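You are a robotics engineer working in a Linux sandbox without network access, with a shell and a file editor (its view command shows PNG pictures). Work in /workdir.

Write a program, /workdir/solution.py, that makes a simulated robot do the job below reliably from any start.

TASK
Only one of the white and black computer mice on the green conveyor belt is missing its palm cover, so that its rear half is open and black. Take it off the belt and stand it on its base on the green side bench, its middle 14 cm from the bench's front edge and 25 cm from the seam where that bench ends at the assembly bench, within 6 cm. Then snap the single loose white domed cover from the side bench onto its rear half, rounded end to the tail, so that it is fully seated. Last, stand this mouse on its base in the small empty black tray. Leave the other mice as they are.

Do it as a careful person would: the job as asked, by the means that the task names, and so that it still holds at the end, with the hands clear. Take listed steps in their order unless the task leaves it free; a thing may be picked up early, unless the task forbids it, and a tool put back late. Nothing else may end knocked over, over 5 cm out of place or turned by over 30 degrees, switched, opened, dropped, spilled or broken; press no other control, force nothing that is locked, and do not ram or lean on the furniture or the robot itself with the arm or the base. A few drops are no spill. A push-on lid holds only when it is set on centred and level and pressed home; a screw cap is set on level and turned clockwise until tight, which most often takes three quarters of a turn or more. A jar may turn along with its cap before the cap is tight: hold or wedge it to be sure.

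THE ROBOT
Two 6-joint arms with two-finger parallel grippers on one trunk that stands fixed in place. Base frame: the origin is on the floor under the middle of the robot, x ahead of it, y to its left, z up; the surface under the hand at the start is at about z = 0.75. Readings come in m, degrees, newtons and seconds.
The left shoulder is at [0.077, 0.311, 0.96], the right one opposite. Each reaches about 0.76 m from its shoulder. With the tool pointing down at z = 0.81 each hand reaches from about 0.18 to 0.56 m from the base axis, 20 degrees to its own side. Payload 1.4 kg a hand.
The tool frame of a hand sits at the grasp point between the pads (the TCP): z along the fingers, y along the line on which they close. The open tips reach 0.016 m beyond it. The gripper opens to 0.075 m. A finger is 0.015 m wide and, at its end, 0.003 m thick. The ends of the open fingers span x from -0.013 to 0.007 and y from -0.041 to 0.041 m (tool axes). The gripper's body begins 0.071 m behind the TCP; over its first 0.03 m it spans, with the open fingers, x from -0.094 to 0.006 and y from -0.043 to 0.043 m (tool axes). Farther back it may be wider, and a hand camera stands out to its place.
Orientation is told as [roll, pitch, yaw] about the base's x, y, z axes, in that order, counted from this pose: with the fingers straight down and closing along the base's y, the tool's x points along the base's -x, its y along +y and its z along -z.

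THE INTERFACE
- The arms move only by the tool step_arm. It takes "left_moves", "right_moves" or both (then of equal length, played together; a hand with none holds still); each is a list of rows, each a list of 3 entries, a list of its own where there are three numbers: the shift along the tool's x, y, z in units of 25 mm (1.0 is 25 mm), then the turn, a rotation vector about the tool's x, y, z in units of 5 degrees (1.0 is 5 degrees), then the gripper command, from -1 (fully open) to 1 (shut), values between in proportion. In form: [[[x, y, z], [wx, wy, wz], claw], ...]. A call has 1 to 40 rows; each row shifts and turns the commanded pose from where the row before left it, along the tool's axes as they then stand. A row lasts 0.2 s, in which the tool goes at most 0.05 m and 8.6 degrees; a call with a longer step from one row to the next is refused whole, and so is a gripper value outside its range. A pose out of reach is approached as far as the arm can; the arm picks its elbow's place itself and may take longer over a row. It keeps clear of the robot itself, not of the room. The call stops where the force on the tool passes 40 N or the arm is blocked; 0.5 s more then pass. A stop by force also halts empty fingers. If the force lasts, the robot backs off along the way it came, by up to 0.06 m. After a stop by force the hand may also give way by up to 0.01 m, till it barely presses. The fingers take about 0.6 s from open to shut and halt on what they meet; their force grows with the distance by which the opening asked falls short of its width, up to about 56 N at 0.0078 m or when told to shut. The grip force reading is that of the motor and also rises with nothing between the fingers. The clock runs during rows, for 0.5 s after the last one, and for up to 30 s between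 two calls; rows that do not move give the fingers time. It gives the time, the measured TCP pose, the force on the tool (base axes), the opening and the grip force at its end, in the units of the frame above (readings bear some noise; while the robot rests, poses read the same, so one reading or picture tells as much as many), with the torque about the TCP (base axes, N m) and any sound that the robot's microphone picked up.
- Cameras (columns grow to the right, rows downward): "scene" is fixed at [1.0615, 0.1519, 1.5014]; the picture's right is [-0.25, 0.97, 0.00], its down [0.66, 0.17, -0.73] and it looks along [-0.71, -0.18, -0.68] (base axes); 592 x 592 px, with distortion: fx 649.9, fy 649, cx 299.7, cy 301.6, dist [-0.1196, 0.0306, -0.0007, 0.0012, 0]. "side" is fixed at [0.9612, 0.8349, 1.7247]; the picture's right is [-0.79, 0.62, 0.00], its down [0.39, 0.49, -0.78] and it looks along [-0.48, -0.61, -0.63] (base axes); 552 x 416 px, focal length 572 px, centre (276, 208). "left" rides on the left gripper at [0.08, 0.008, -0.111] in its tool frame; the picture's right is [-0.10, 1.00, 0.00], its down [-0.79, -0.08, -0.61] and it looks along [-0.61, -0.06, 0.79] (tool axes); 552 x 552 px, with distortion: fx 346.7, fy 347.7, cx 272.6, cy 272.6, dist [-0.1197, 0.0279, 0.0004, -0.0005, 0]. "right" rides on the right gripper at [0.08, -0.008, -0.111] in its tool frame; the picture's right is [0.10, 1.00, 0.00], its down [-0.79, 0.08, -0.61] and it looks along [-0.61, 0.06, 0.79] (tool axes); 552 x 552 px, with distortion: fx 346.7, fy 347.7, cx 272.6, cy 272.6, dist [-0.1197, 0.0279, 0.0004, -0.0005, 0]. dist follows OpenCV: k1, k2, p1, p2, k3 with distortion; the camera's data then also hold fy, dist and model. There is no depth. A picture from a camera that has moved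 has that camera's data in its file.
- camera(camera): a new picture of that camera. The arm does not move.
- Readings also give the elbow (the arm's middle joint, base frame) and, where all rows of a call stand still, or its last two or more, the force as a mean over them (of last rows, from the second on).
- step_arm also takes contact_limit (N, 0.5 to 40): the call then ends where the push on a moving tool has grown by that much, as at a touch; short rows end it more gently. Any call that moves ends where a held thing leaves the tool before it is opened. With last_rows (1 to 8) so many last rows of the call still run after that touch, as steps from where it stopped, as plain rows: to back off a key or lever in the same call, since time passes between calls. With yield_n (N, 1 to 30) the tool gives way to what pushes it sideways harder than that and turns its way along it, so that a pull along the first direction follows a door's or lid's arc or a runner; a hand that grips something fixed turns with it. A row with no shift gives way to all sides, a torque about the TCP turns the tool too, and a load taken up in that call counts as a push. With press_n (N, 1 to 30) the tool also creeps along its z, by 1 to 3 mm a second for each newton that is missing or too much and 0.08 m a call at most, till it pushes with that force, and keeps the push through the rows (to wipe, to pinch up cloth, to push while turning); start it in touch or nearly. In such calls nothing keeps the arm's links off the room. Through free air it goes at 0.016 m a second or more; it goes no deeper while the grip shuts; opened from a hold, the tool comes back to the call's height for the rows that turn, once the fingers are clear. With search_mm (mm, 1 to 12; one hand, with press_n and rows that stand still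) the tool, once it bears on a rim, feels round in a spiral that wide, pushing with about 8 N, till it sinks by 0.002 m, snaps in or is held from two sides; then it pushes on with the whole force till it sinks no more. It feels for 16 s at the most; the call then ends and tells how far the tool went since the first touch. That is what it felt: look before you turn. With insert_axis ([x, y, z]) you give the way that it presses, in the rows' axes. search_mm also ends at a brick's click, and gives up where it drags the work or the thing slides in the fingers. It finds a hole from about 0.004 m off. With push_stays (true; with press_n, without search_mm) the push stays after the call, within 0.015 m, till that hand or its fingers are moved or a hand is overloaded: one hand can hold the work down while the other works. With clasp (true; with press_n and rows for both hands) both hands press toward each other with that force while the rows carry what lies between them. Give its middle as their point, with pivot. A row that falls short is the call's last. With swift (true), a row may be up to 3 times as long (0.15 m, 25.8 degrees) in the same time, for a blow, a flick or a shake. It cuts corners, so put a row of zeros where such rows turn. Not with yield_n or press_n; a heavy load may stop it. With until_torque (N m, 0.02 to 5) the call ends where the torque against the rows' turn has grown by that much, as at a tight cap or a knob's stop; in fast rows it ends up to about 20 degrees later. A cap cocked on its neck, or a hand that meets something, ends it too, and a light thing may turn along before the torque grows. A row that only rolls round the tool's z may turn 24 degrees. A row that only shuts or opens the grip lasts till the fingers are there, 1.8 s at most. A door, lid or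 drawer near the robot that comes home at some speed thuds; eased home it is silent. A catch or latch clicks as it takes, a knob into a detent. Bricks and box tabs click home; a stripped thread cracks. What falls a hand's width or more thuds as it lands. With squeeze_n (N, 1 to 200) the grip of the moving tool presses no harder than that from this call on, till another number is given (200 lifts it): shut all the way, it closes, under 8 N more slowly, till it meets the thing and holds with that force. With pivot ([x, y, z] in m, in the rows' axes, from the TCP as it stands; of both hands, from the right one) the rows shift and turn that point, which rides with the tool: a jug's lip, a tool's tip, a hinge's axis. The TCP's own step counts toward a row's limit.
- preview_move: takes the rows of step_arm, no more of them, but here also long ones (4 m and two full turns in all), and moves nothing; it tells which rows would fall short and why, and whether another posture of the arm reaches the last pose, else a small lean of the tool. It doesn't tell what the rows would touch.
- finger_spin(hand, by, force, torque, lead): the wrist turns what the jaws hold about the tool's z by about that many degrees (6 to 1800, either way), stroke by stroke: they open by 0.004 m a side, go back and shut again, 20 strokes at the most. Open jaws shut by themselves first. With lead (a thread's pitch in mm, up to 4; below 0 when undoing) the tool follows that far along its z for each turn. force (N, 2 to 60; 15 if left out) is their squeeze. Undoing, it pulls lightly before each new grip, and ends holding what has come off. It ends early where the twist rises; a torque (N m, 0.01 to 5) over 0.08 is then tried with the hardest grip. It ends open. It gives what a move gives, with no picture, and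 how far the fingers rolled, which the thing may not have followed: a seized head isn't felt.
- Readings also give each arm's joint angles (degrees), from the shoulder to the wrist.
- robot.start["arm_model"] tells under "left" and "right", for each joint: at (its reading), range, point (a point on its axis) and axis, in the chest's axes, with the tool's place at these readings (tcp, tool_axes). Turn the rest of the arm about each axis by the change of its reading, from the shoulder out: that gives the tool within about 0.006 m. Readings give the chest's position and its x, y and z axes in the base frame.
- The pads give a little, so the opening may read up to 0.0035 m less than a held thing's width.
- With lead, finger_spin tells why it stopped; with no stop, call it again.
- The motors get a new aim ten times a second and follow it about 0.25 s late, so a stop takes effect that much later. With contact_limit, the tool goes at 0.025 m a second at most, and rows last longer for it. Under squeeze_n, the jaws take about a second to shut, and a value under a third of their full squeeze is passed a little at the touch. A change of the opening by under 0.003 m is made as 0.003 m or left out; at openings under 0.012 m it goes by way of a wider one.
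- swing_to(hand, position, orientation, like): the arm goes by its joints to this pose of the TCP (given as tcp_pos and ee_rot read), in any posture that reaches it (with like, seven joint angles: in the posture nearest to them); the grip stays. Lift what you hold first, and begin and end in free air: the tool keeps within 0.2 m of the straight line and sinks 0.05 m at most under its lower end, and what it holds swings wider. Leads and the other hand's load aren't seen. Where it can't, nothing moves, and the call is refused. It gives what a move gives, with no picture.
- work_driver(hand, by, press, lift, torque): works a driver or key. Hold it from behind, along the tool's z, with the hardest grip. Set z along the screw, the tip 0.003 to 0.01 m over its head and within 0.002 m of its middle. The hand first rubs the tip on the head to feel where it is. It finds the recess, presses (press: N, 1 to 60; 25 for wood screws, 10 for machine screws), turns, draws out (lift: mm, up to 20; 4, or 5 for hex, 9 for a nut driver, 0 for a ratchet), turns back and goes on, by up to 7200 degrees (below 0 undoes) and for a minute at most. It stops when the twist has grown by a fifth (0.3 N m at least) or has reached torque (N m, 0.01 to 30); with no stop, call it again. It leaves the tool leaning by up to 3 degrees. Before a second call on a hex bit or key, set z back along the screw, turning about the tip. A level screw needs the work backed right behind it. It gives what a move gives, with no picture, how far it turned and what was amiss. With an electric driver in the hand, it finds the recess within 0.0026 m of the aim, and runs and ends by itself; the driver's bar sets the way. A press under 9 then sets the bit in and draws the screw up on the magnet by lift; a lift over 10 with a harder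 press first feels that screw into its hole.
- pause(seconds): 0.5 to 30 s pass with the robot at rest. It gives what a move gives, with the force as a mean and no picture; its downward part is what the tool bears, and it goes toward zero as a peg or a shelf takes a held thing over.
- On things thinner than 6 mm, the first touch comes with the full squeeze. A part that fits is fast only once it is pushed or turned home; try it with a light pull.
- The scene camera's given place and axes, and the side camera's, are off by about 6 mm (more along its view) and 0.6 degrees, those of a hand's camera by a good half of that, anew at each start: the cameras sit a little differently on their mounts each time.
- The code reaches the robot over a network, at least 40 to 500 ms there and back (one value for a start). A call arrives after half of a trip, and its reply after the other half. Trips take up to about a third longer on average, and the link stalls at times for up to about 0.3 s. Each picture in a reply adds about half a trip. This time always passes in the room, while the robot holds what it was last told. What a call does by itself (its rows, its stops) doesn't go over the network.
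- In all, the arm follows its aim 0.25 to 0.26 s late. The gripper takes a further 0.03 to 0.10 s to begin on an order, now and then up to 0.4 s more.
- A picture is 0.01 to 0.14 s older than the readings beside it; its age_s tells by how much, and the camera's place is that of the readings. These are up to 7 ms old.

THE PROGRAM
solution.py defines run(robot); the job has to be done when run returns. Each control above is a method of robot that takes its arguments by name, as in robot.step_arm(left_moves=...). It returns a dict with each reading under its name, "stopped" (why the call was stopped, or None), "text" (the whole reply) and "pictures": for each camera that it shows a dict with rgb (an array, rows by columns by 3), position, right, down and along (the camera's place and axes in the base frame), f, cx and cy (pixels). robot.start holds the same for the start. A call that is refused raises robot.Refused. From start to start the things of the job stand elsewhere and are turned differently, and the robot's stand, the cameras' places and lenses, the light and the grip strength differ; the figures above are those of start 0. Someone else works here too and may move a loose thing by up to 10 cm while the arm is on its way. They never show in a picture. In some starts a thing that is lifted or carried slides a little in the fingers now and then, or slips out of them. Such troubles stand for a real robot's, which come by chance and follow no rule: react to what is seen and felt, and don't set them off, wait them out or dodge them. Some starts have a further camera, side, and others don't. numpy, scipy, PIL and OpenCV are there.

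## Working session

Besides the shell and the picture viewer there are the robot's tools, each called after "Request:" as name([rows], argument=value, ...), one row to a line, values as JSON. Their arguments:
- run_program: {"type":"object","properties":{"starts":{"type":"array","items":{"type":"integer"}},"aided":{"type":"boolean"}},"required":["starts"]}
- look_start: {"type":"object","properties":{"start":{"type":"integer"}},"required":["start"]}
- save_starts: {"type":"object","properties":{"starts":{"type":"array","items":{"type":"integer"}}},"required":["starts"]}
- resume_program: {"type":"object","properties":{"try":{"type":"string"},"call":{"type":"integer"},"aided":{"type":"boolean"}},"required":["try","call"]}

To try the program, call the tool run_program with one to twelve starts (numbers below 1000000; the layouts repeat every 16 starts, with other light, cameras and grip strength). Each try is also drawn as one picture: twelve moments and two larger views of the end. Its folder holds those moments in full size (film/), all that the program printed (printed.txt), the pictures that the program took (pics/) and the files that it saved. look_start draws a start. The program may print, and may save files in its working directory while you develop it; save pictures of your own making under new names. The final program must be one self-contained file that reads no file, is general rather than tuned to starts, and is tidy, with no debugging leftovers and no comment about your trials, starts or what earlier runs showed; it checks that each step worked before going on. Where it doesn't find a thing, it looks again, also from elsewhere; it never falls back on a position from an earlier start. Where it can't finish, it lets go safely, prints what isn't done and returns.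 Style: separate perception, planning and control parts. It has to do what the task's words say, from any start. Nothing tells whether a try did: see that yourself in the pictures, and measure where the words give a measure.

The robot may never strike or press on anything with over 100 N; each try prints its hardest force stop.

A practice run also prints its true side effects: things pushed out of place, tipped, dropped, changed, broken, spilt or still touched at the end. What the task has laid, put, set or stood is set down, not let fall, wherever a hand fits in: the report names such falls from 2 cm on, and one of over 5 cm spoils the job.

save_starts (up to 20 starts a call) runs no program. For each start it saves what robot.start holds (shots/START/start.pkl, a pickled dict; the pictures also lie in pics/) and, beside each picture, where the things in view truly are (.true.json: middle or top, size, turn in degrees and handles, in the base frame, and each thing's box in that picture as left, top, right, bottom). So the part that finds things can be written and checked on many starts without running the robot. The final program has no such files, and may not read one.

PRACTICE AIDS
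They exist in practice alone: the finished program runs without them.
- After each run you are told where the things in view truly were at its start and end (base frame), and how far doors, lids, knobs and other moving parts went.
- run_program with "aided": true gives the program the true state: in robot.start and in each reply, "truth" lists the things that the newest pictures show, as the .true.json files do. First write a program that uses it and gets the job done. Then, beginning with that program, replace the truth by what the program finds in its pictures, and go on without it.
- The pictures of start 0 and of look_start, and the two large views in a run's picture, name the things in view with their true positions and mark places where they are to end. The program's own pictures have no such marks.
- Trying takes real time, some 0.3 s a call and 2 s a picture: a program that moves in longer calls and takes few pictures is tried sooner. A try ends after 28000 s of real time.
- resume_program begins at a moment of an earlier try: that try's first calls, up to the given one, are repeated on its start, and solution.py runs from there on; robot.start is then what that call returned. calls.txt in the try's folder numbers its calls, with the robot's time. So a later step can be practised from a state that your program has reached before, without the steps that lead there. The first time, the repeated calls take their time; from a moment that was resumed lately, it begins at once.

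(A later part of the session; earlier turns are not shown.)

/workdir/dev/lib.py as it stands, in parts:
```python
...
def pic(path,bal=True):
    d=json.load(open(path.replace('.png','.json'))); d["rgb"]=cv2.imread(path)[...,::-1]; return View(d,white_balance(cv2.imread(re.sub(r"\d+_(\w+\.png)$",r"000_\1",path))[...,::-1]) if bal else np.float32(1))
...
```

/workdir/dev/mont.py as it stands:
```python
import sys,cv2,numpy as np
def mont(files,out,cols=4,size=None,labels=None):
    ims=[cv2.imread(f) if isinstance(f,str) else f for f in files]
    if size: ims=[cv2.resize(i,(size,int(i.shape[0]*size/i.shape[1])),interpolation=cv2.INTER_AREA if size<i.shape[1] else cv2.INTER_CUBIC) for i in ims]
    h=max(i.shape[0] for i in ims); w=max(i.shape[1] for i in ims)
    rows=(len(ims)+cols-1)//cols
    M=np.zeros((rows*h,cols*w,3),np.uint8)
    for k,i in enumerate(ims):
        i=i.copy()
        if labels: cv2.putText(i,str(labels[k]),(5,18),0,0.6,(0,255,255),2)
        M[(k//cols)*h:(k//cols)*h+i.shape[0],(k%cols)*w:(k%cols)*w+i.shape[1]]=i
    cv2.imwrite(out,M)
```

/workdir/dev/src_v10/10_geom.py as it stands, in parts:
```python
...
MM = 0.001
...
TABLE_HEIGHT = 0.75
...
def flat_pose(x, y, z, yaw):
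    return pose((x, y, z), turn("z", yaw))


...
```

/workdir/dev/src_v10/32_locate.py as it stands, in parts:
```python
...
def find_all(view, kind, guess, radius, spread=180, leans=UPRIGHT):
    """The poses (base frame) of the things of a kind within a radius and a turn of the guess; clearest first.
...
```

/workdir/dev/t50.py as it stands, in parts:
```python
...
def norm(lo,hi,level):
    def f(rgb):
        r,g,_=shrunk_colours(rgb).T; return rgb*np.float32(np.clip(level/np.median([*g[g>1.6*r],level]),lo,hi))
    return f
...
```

```bash
cd /workdir/dev; export OMP_NUM_THREADS=1 OPENBLAS_NUM_THREADS=1
cat > final_check4.py <<'E'
from lib import *
xy=[(.34,.08),(.29,.13),(.34,.13),(.34,.08),(.34,.13),(.34,.08),(.39,.13),(.34,.08),(.34,.08),(.34,.13),(.39,.18),(.34,.13),(.29,.18),(.34,.08),(.34,.08),(.34,.13)]
ims=[];lab=[]
for k,(x,y) in enumerate(xy):
    s=742000+k
    d=glob.glob(f'../runs/05[89]_start{s}')[0]
    ps=sorted(glob.glob(d+'/pics/*.png')); ims.append(cv2.imread(ps[-1])); lab.append(str(s))
mont(ims,'m1.png',4,330,lab)
for k,(x,y) in enumerate(xy):
    s=742000+k
    d=glob.glob(f'../runs/05[89]_start{s}')[0]
    goal=flat_pose(x,y+.01,TABLE_HEIGHT,0); out=[]
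    for f in sorted(glob.glob(d+'/pics/*t.png'))[6:]:
        v=pic(f)
        if v.T[2,3]<TABLE_HEIGHT+0.17 : continue
        for kind in ('open mouse','mouse'):
            for T in find_all(v,kind,goal,0.11)[:1]:
                out.append('%s:%s%.0f'%(os.path.basename(f)[:3],kind[0],np.linalg.norm((T-goal)[:2,3])/MM))
    print(s,' '.join(out),flush=True)
E
timeout 560 python final_check4.py; cat ../runs/059_start742014/printed.txt; grep -n "left the\|snap\|thud\|click" ../runs/059_start742014/calls.txt | head; ls ../runs/059_start742014/pics | tr '\n' ' '
```

```text
742000 052:o13 056:o14 060:o16 083:o15 087:o15 106:m16 108:m15 114:m15 117:m15 128:m16 131:m14 144:m15
742001 054:o2 065:o8 069:o16 072:o10 077:o15 089:o17 091:o10 120:m11 122:m12 131:m13 139:m12 143:m10 156:m12
742002 058:o18 062:o7 065:o9 088:o8 090:o8 103:m8 105:m7 110:m9 112:m9 120:m6 127:m20 140:m18
742003 052:o9 056:o4 063:o3 083:o4 102:m4 104:m4 109:m5 122:m5 130:m15 144:m15
742004 057:o9 061:o9 065:o6 085:o7 087:o7 101:m7 103:m6 108:m6 119:m8 125:m30
742005 059:o11 063:o11 066:o6 090:o4 094:o3 113:m4 115:m5 121:m4 123:m3 131:m5 137:m30 150:m29
742006 056:o23 060:o14 064:o21 067:o16 086:o16 088:o16 103:m17 105:m16 110:m17 112:m17 120:m15 127:m15
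742007 055:o22 059:o20 062:o20 067:o20 069:o19 079:o19 082:o18 084:o19 105:m20 107:m21 113:m19 115:m19 123:m21 127:m14 137:m12
742008 070:o2 074:o11 077:o8 098:o9 101:o8 123:m10 125:m10 132:m10 140:m11 146:m16 157:m15
742009 065:o7 069:o8 073:o10 076:o5 083:o31 097:o5 099:o4 101:o5 116:m5 118:m6 126:m4 134:m4 142:m20 154:m15 157:m15
742010 065:o13 069:o7 072:o9 091:o10 093:o10 107:m10 109:m10 112:m9 117:m10 127:o9 128:o9 130:o10 132:o10 152:m10 154:m9 169:m9 175:m24
742011 056:o22 059:o12 063:o9 068:o19 070:o19 093:o9 095:o9 097:o9 118:m7 120:m7 125:m7 135:m8 139:m11
742012 054:o29 058:o31 061:o31 082:o29 099:m31 101:m32 104:m34 109:m33 121:o32 122:o32 125:o32 147:m33 149:m32 154:m33 167:m32 171:m33 182:m32
742013 056:o13 060:o10 063:o8 088:o7 109:m8 111:m8 119:m6 127:m9 133:m13 145:m12
742014 153:o7 156:o8 159:o8 177:o7 196:m7 198:m8 203:m9 213:m9 215:m8 231:m8 236:m11 247:m15
742015 052:o6 056:o11 059:o8 079:o8 097:m8 099:m8 104:m7 115:m9 121:m34
Looking again, because the left arm did not get through (stopped in row 6 (left hand): the held thing left the tool; the commanded pose is now the measured one)
Looking again, because the open mouse is not where it was
Done.
000_left.json 000_left.png 000_right.json 000_right.png 000_scene.json 000_scene.png 000_side.json 000_side.png 004_scene.json 004_scene.png 008_left.json 008_left.png 012_left.json 012_left.png 018_left.json 018_left.png 025_left.json 025_left.png 032_left.json 032_left.png 036_left.json 036_left.png 039_left.json 039_left.png 044_left.json 044_left.png 053_scene.json 053_scene.png 057_left.json 057_left.png 062_left.json 062_left.png 065_left.json 065_left.png 072_left.json 072_left.png 074_left.json 074_left.png 077_left.json 077_left.png 084_left.json 084_left.png 099_scene.json 099_scene.png 103_left.json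 103_left.png 112_left.json 112_left.png 116_left.json 116_left.png 121_left.json 121_left.png 124_left.json 124_left.png 130_left.json 130_left.png 133_left.json 133_left.png 148_left.json 148_left.png 153_left.json 153_left.png 156_left.json 156_left.png 159_left.json 159_left.png 164_left.json 164_left.png 166_left.json 166_left.png 168_left.json 168_left.png 170_left.json 170_left.png 173_left.json 173_left.png 175_left.json 175_left.png 177_left.json 177_left.png 179_left.json 179_left.png 181_left.json 181_left.png 183_left.json 183_left.png 186_left.json 186_left.png 190_left.json 190_left.png 196_left.json 196_left.png 198_left.json 198_left.png 203_left.json 203_left.png 205_left.json 205_left.png 213_left.json 213_left.png 215_left.json 215_left.png 220_left.json 220_left.png 223_left.json 223_left.png 231_left.json 231_left.png 236_right.json 236_right.png 240_right.json 240_right.png 243_right.json 243_right.png 247_right.json 247_right.png 252_right.json 252_right.png 254_right.json 254_right.png 256_right.json 256_right.png 259_right.json 259_right.png 261_right.json 261_right.png 264_right.json 264_right.png 265_right.json 265_right.png 286_right.json 286_right.png 290_right.json 290_right.png 
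```

View /workdir/runs/059_start742014/film.png

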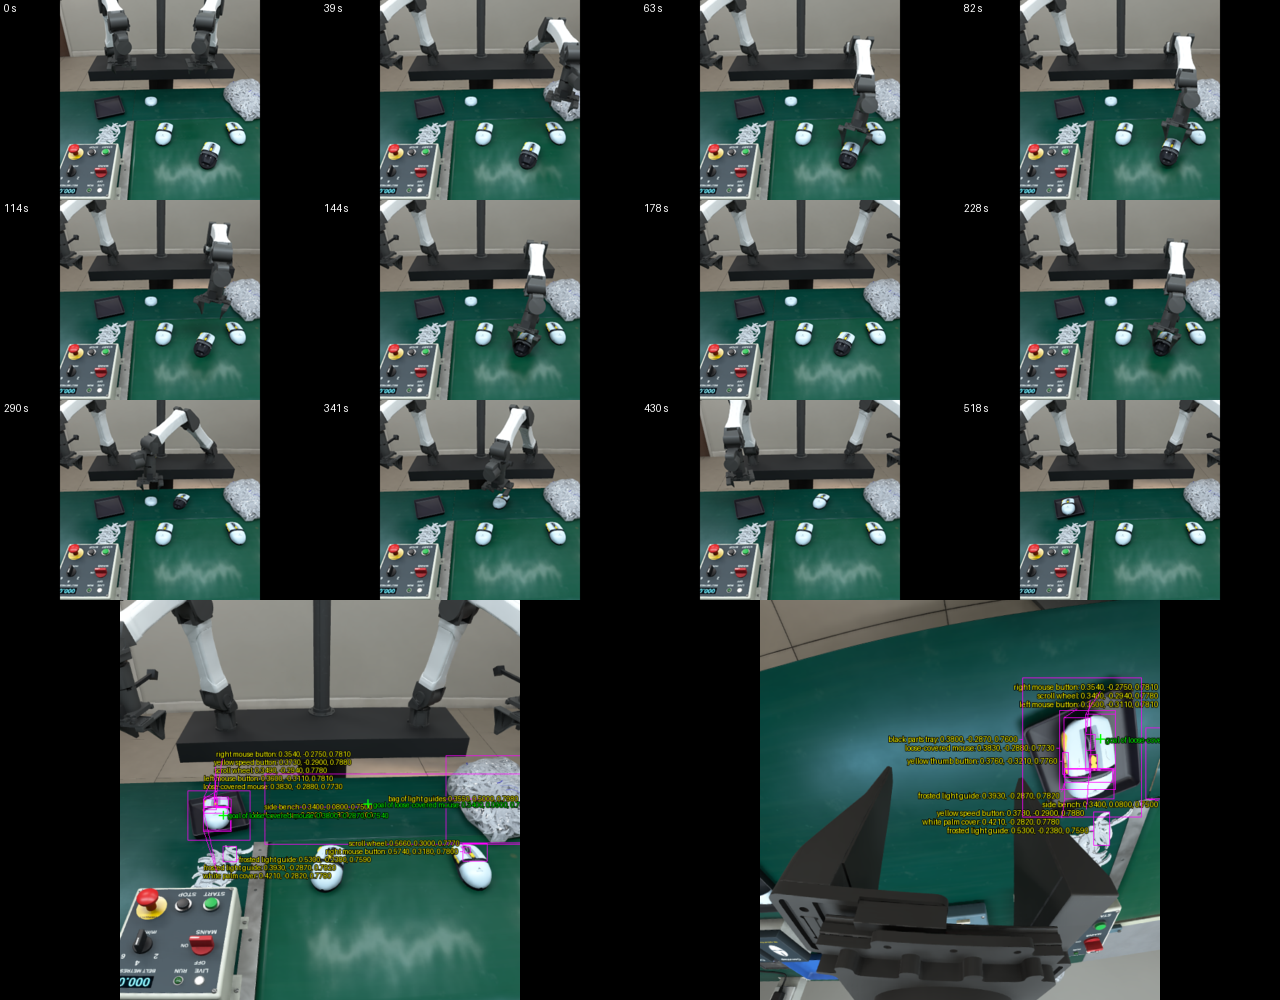

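View /workdir/dev/m1.png

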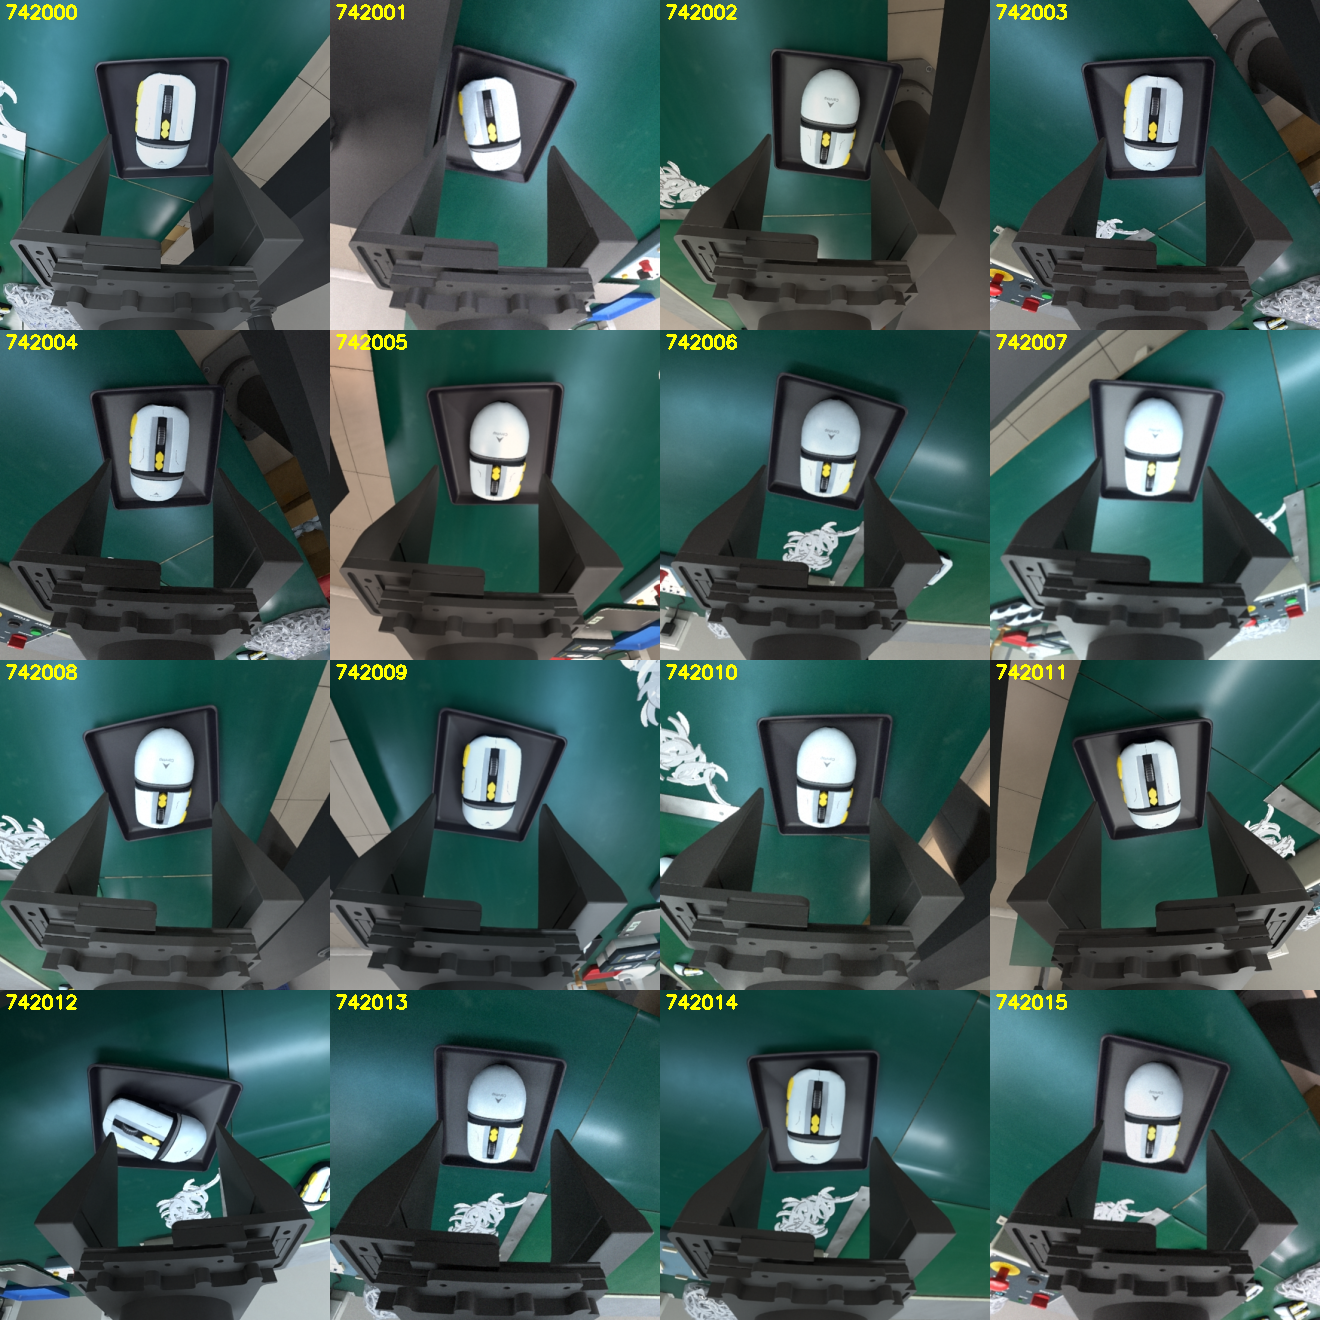

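```bash
cd /workdir/dev; export OMP_NUM_THREADS=1 OPENBLAS_NUM_THREADS=1
python - <<'E'
from lib import *
d='../runs/059_start742014/pics/'
n=['036','039','044','072','074','077','084','103','121','124','130','133']
mont([cv2.imread(d+k+'_left.png') for k in n],'m2.png',4,330,n)
E
sed -n 34,50p ../runs/059_start742014/calls.txt | cut -c1-160; sed -n 66,90p ../runs/059_start742014/calls.txt | cut -c1-160
```

```text
34 82.4 s camera
35 86.2 s step_arm
36 87.4 s step_arm
37 90.0 s step_arm
38 92.1 s step_arm
39 94.3 s step_arm
40 99.1 s step_arm
41 99.7 s camera
42 113.5 s step_arm
43 115.2 s step_arm
44 115.7 s camera
45 121.9 s step_arm
46 123.5 s step_arm
47 125.2 s step_arm
48 125.8 s camera
49 128.4 s step_arm
50 129.1 s camera
66 154.2 s camera
67 156.4 s step_arm
68 157.8 s step_arm
69 159.2 s step_arm
70 160.8 s step_arm
71 162.3 s step_arm
72 163.8 s step_arm
73 165.2 s step_arm
74 166.6 s step_arm
75 168.9 s step_arm
76 170.9 s step_arm
77 173.2 s step_arm
78 177.5 s step_arm
79 178.0 s camera
80 192.8 s step_arm
81 194.5 s step_arm
82 195.0 s camera
83 201.3 s step_arm
84 202.9 s step_arm
85 204.6 s step_arm
86 206.3 s step_arm
87 207.8 s step_arm
88 209.5 s step_arm
89 211.2 s step_arm
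90 211.8 s camera
```

View /workdir/dev/m2.png

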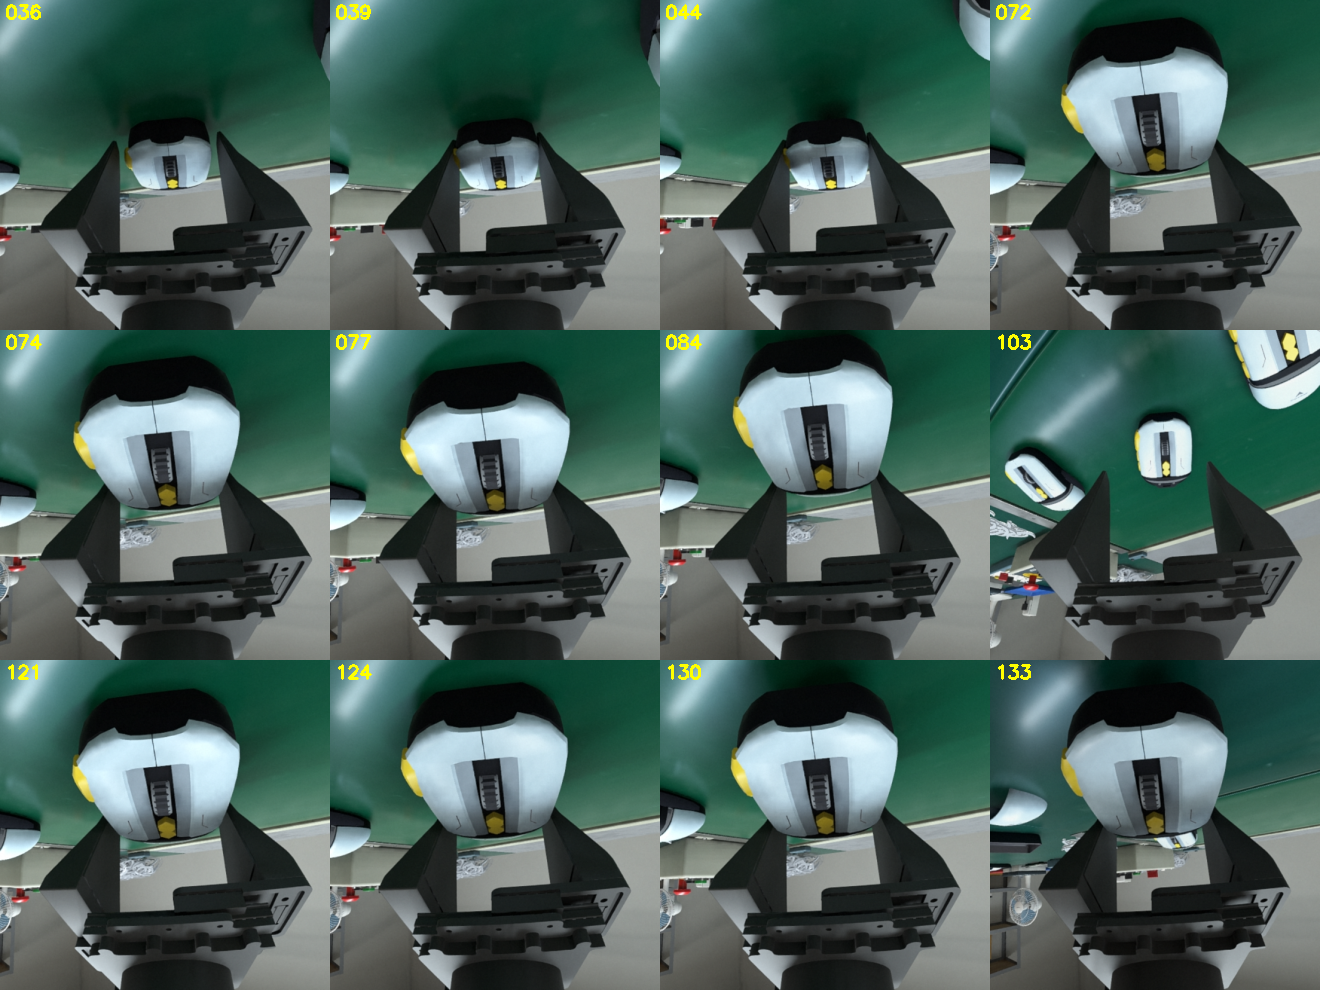

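```bash
cd /workdir/dev; cat src/[0-8]*.py | cmp - ../solution.py && echo "same as clean build"; ls -l --time-style=full-iso ../solution.py; ls -ld --time-style=full-iso ../runs/058_start742000; grep -nE "^(import|from) " ../solution.py; grep -ciE "pickle|truth|\.json|imread|imwrite|debug" ../solution.py; cat ../runs/05[89]_start*/printed.txt | sort | uniq -c
python - <<'E'
from lib import *
ims=[];lab=[]
for s,n in (('058_start742010',(117,127,132,152)),('059_start742012',(109,121,125,147))):
    for k in n:
        f=glob.glob(f'../runs/{s}/pics/{k:03d}_*.png')[0]; ims.append(cv2.imread(f)); lab.append(f'{s[-6:]} {k}')
mont(ims,'m2.png',4,300,lab)
E
```

```text
same as clean build
-rw-r--r-- 1 agent agent 80463 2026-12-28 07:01:45.624890466 +0000 ../solution.py
drwxr-xr-x 4 agent agent 4096 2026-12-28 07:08:19.008890466 +0000 ../runs/058_start742000
9:from contextlib import suppress
11:import cv2
12:import numpy as np
13:from scipy import fft
14:from scipy.interpolate import PchipInterpolator
15:from scipy.spatial import ConvexHull
16:from scipy.spatial.transform import Rotation
0
     16 Done.
      1 Looking again, because the left arm did not get through (stopped in row 6 (left hand): the held thing left the tool; the commanded pose is now the measured one)
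      1 Looking again, because the open mouse is not where it was
```

View /workdir/dev/m2.png

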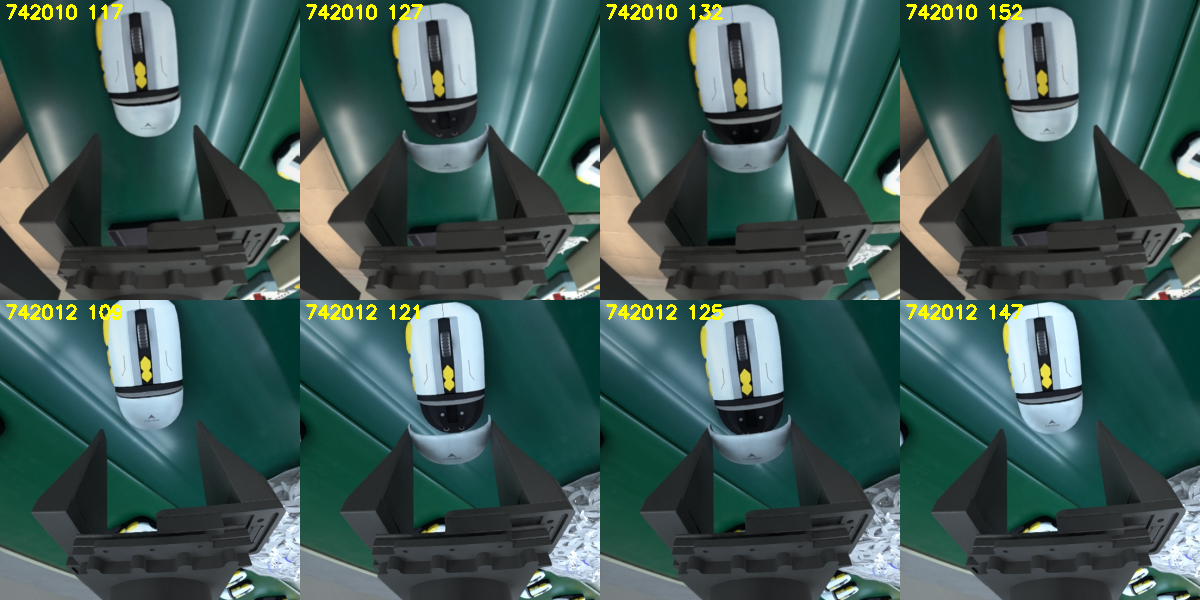

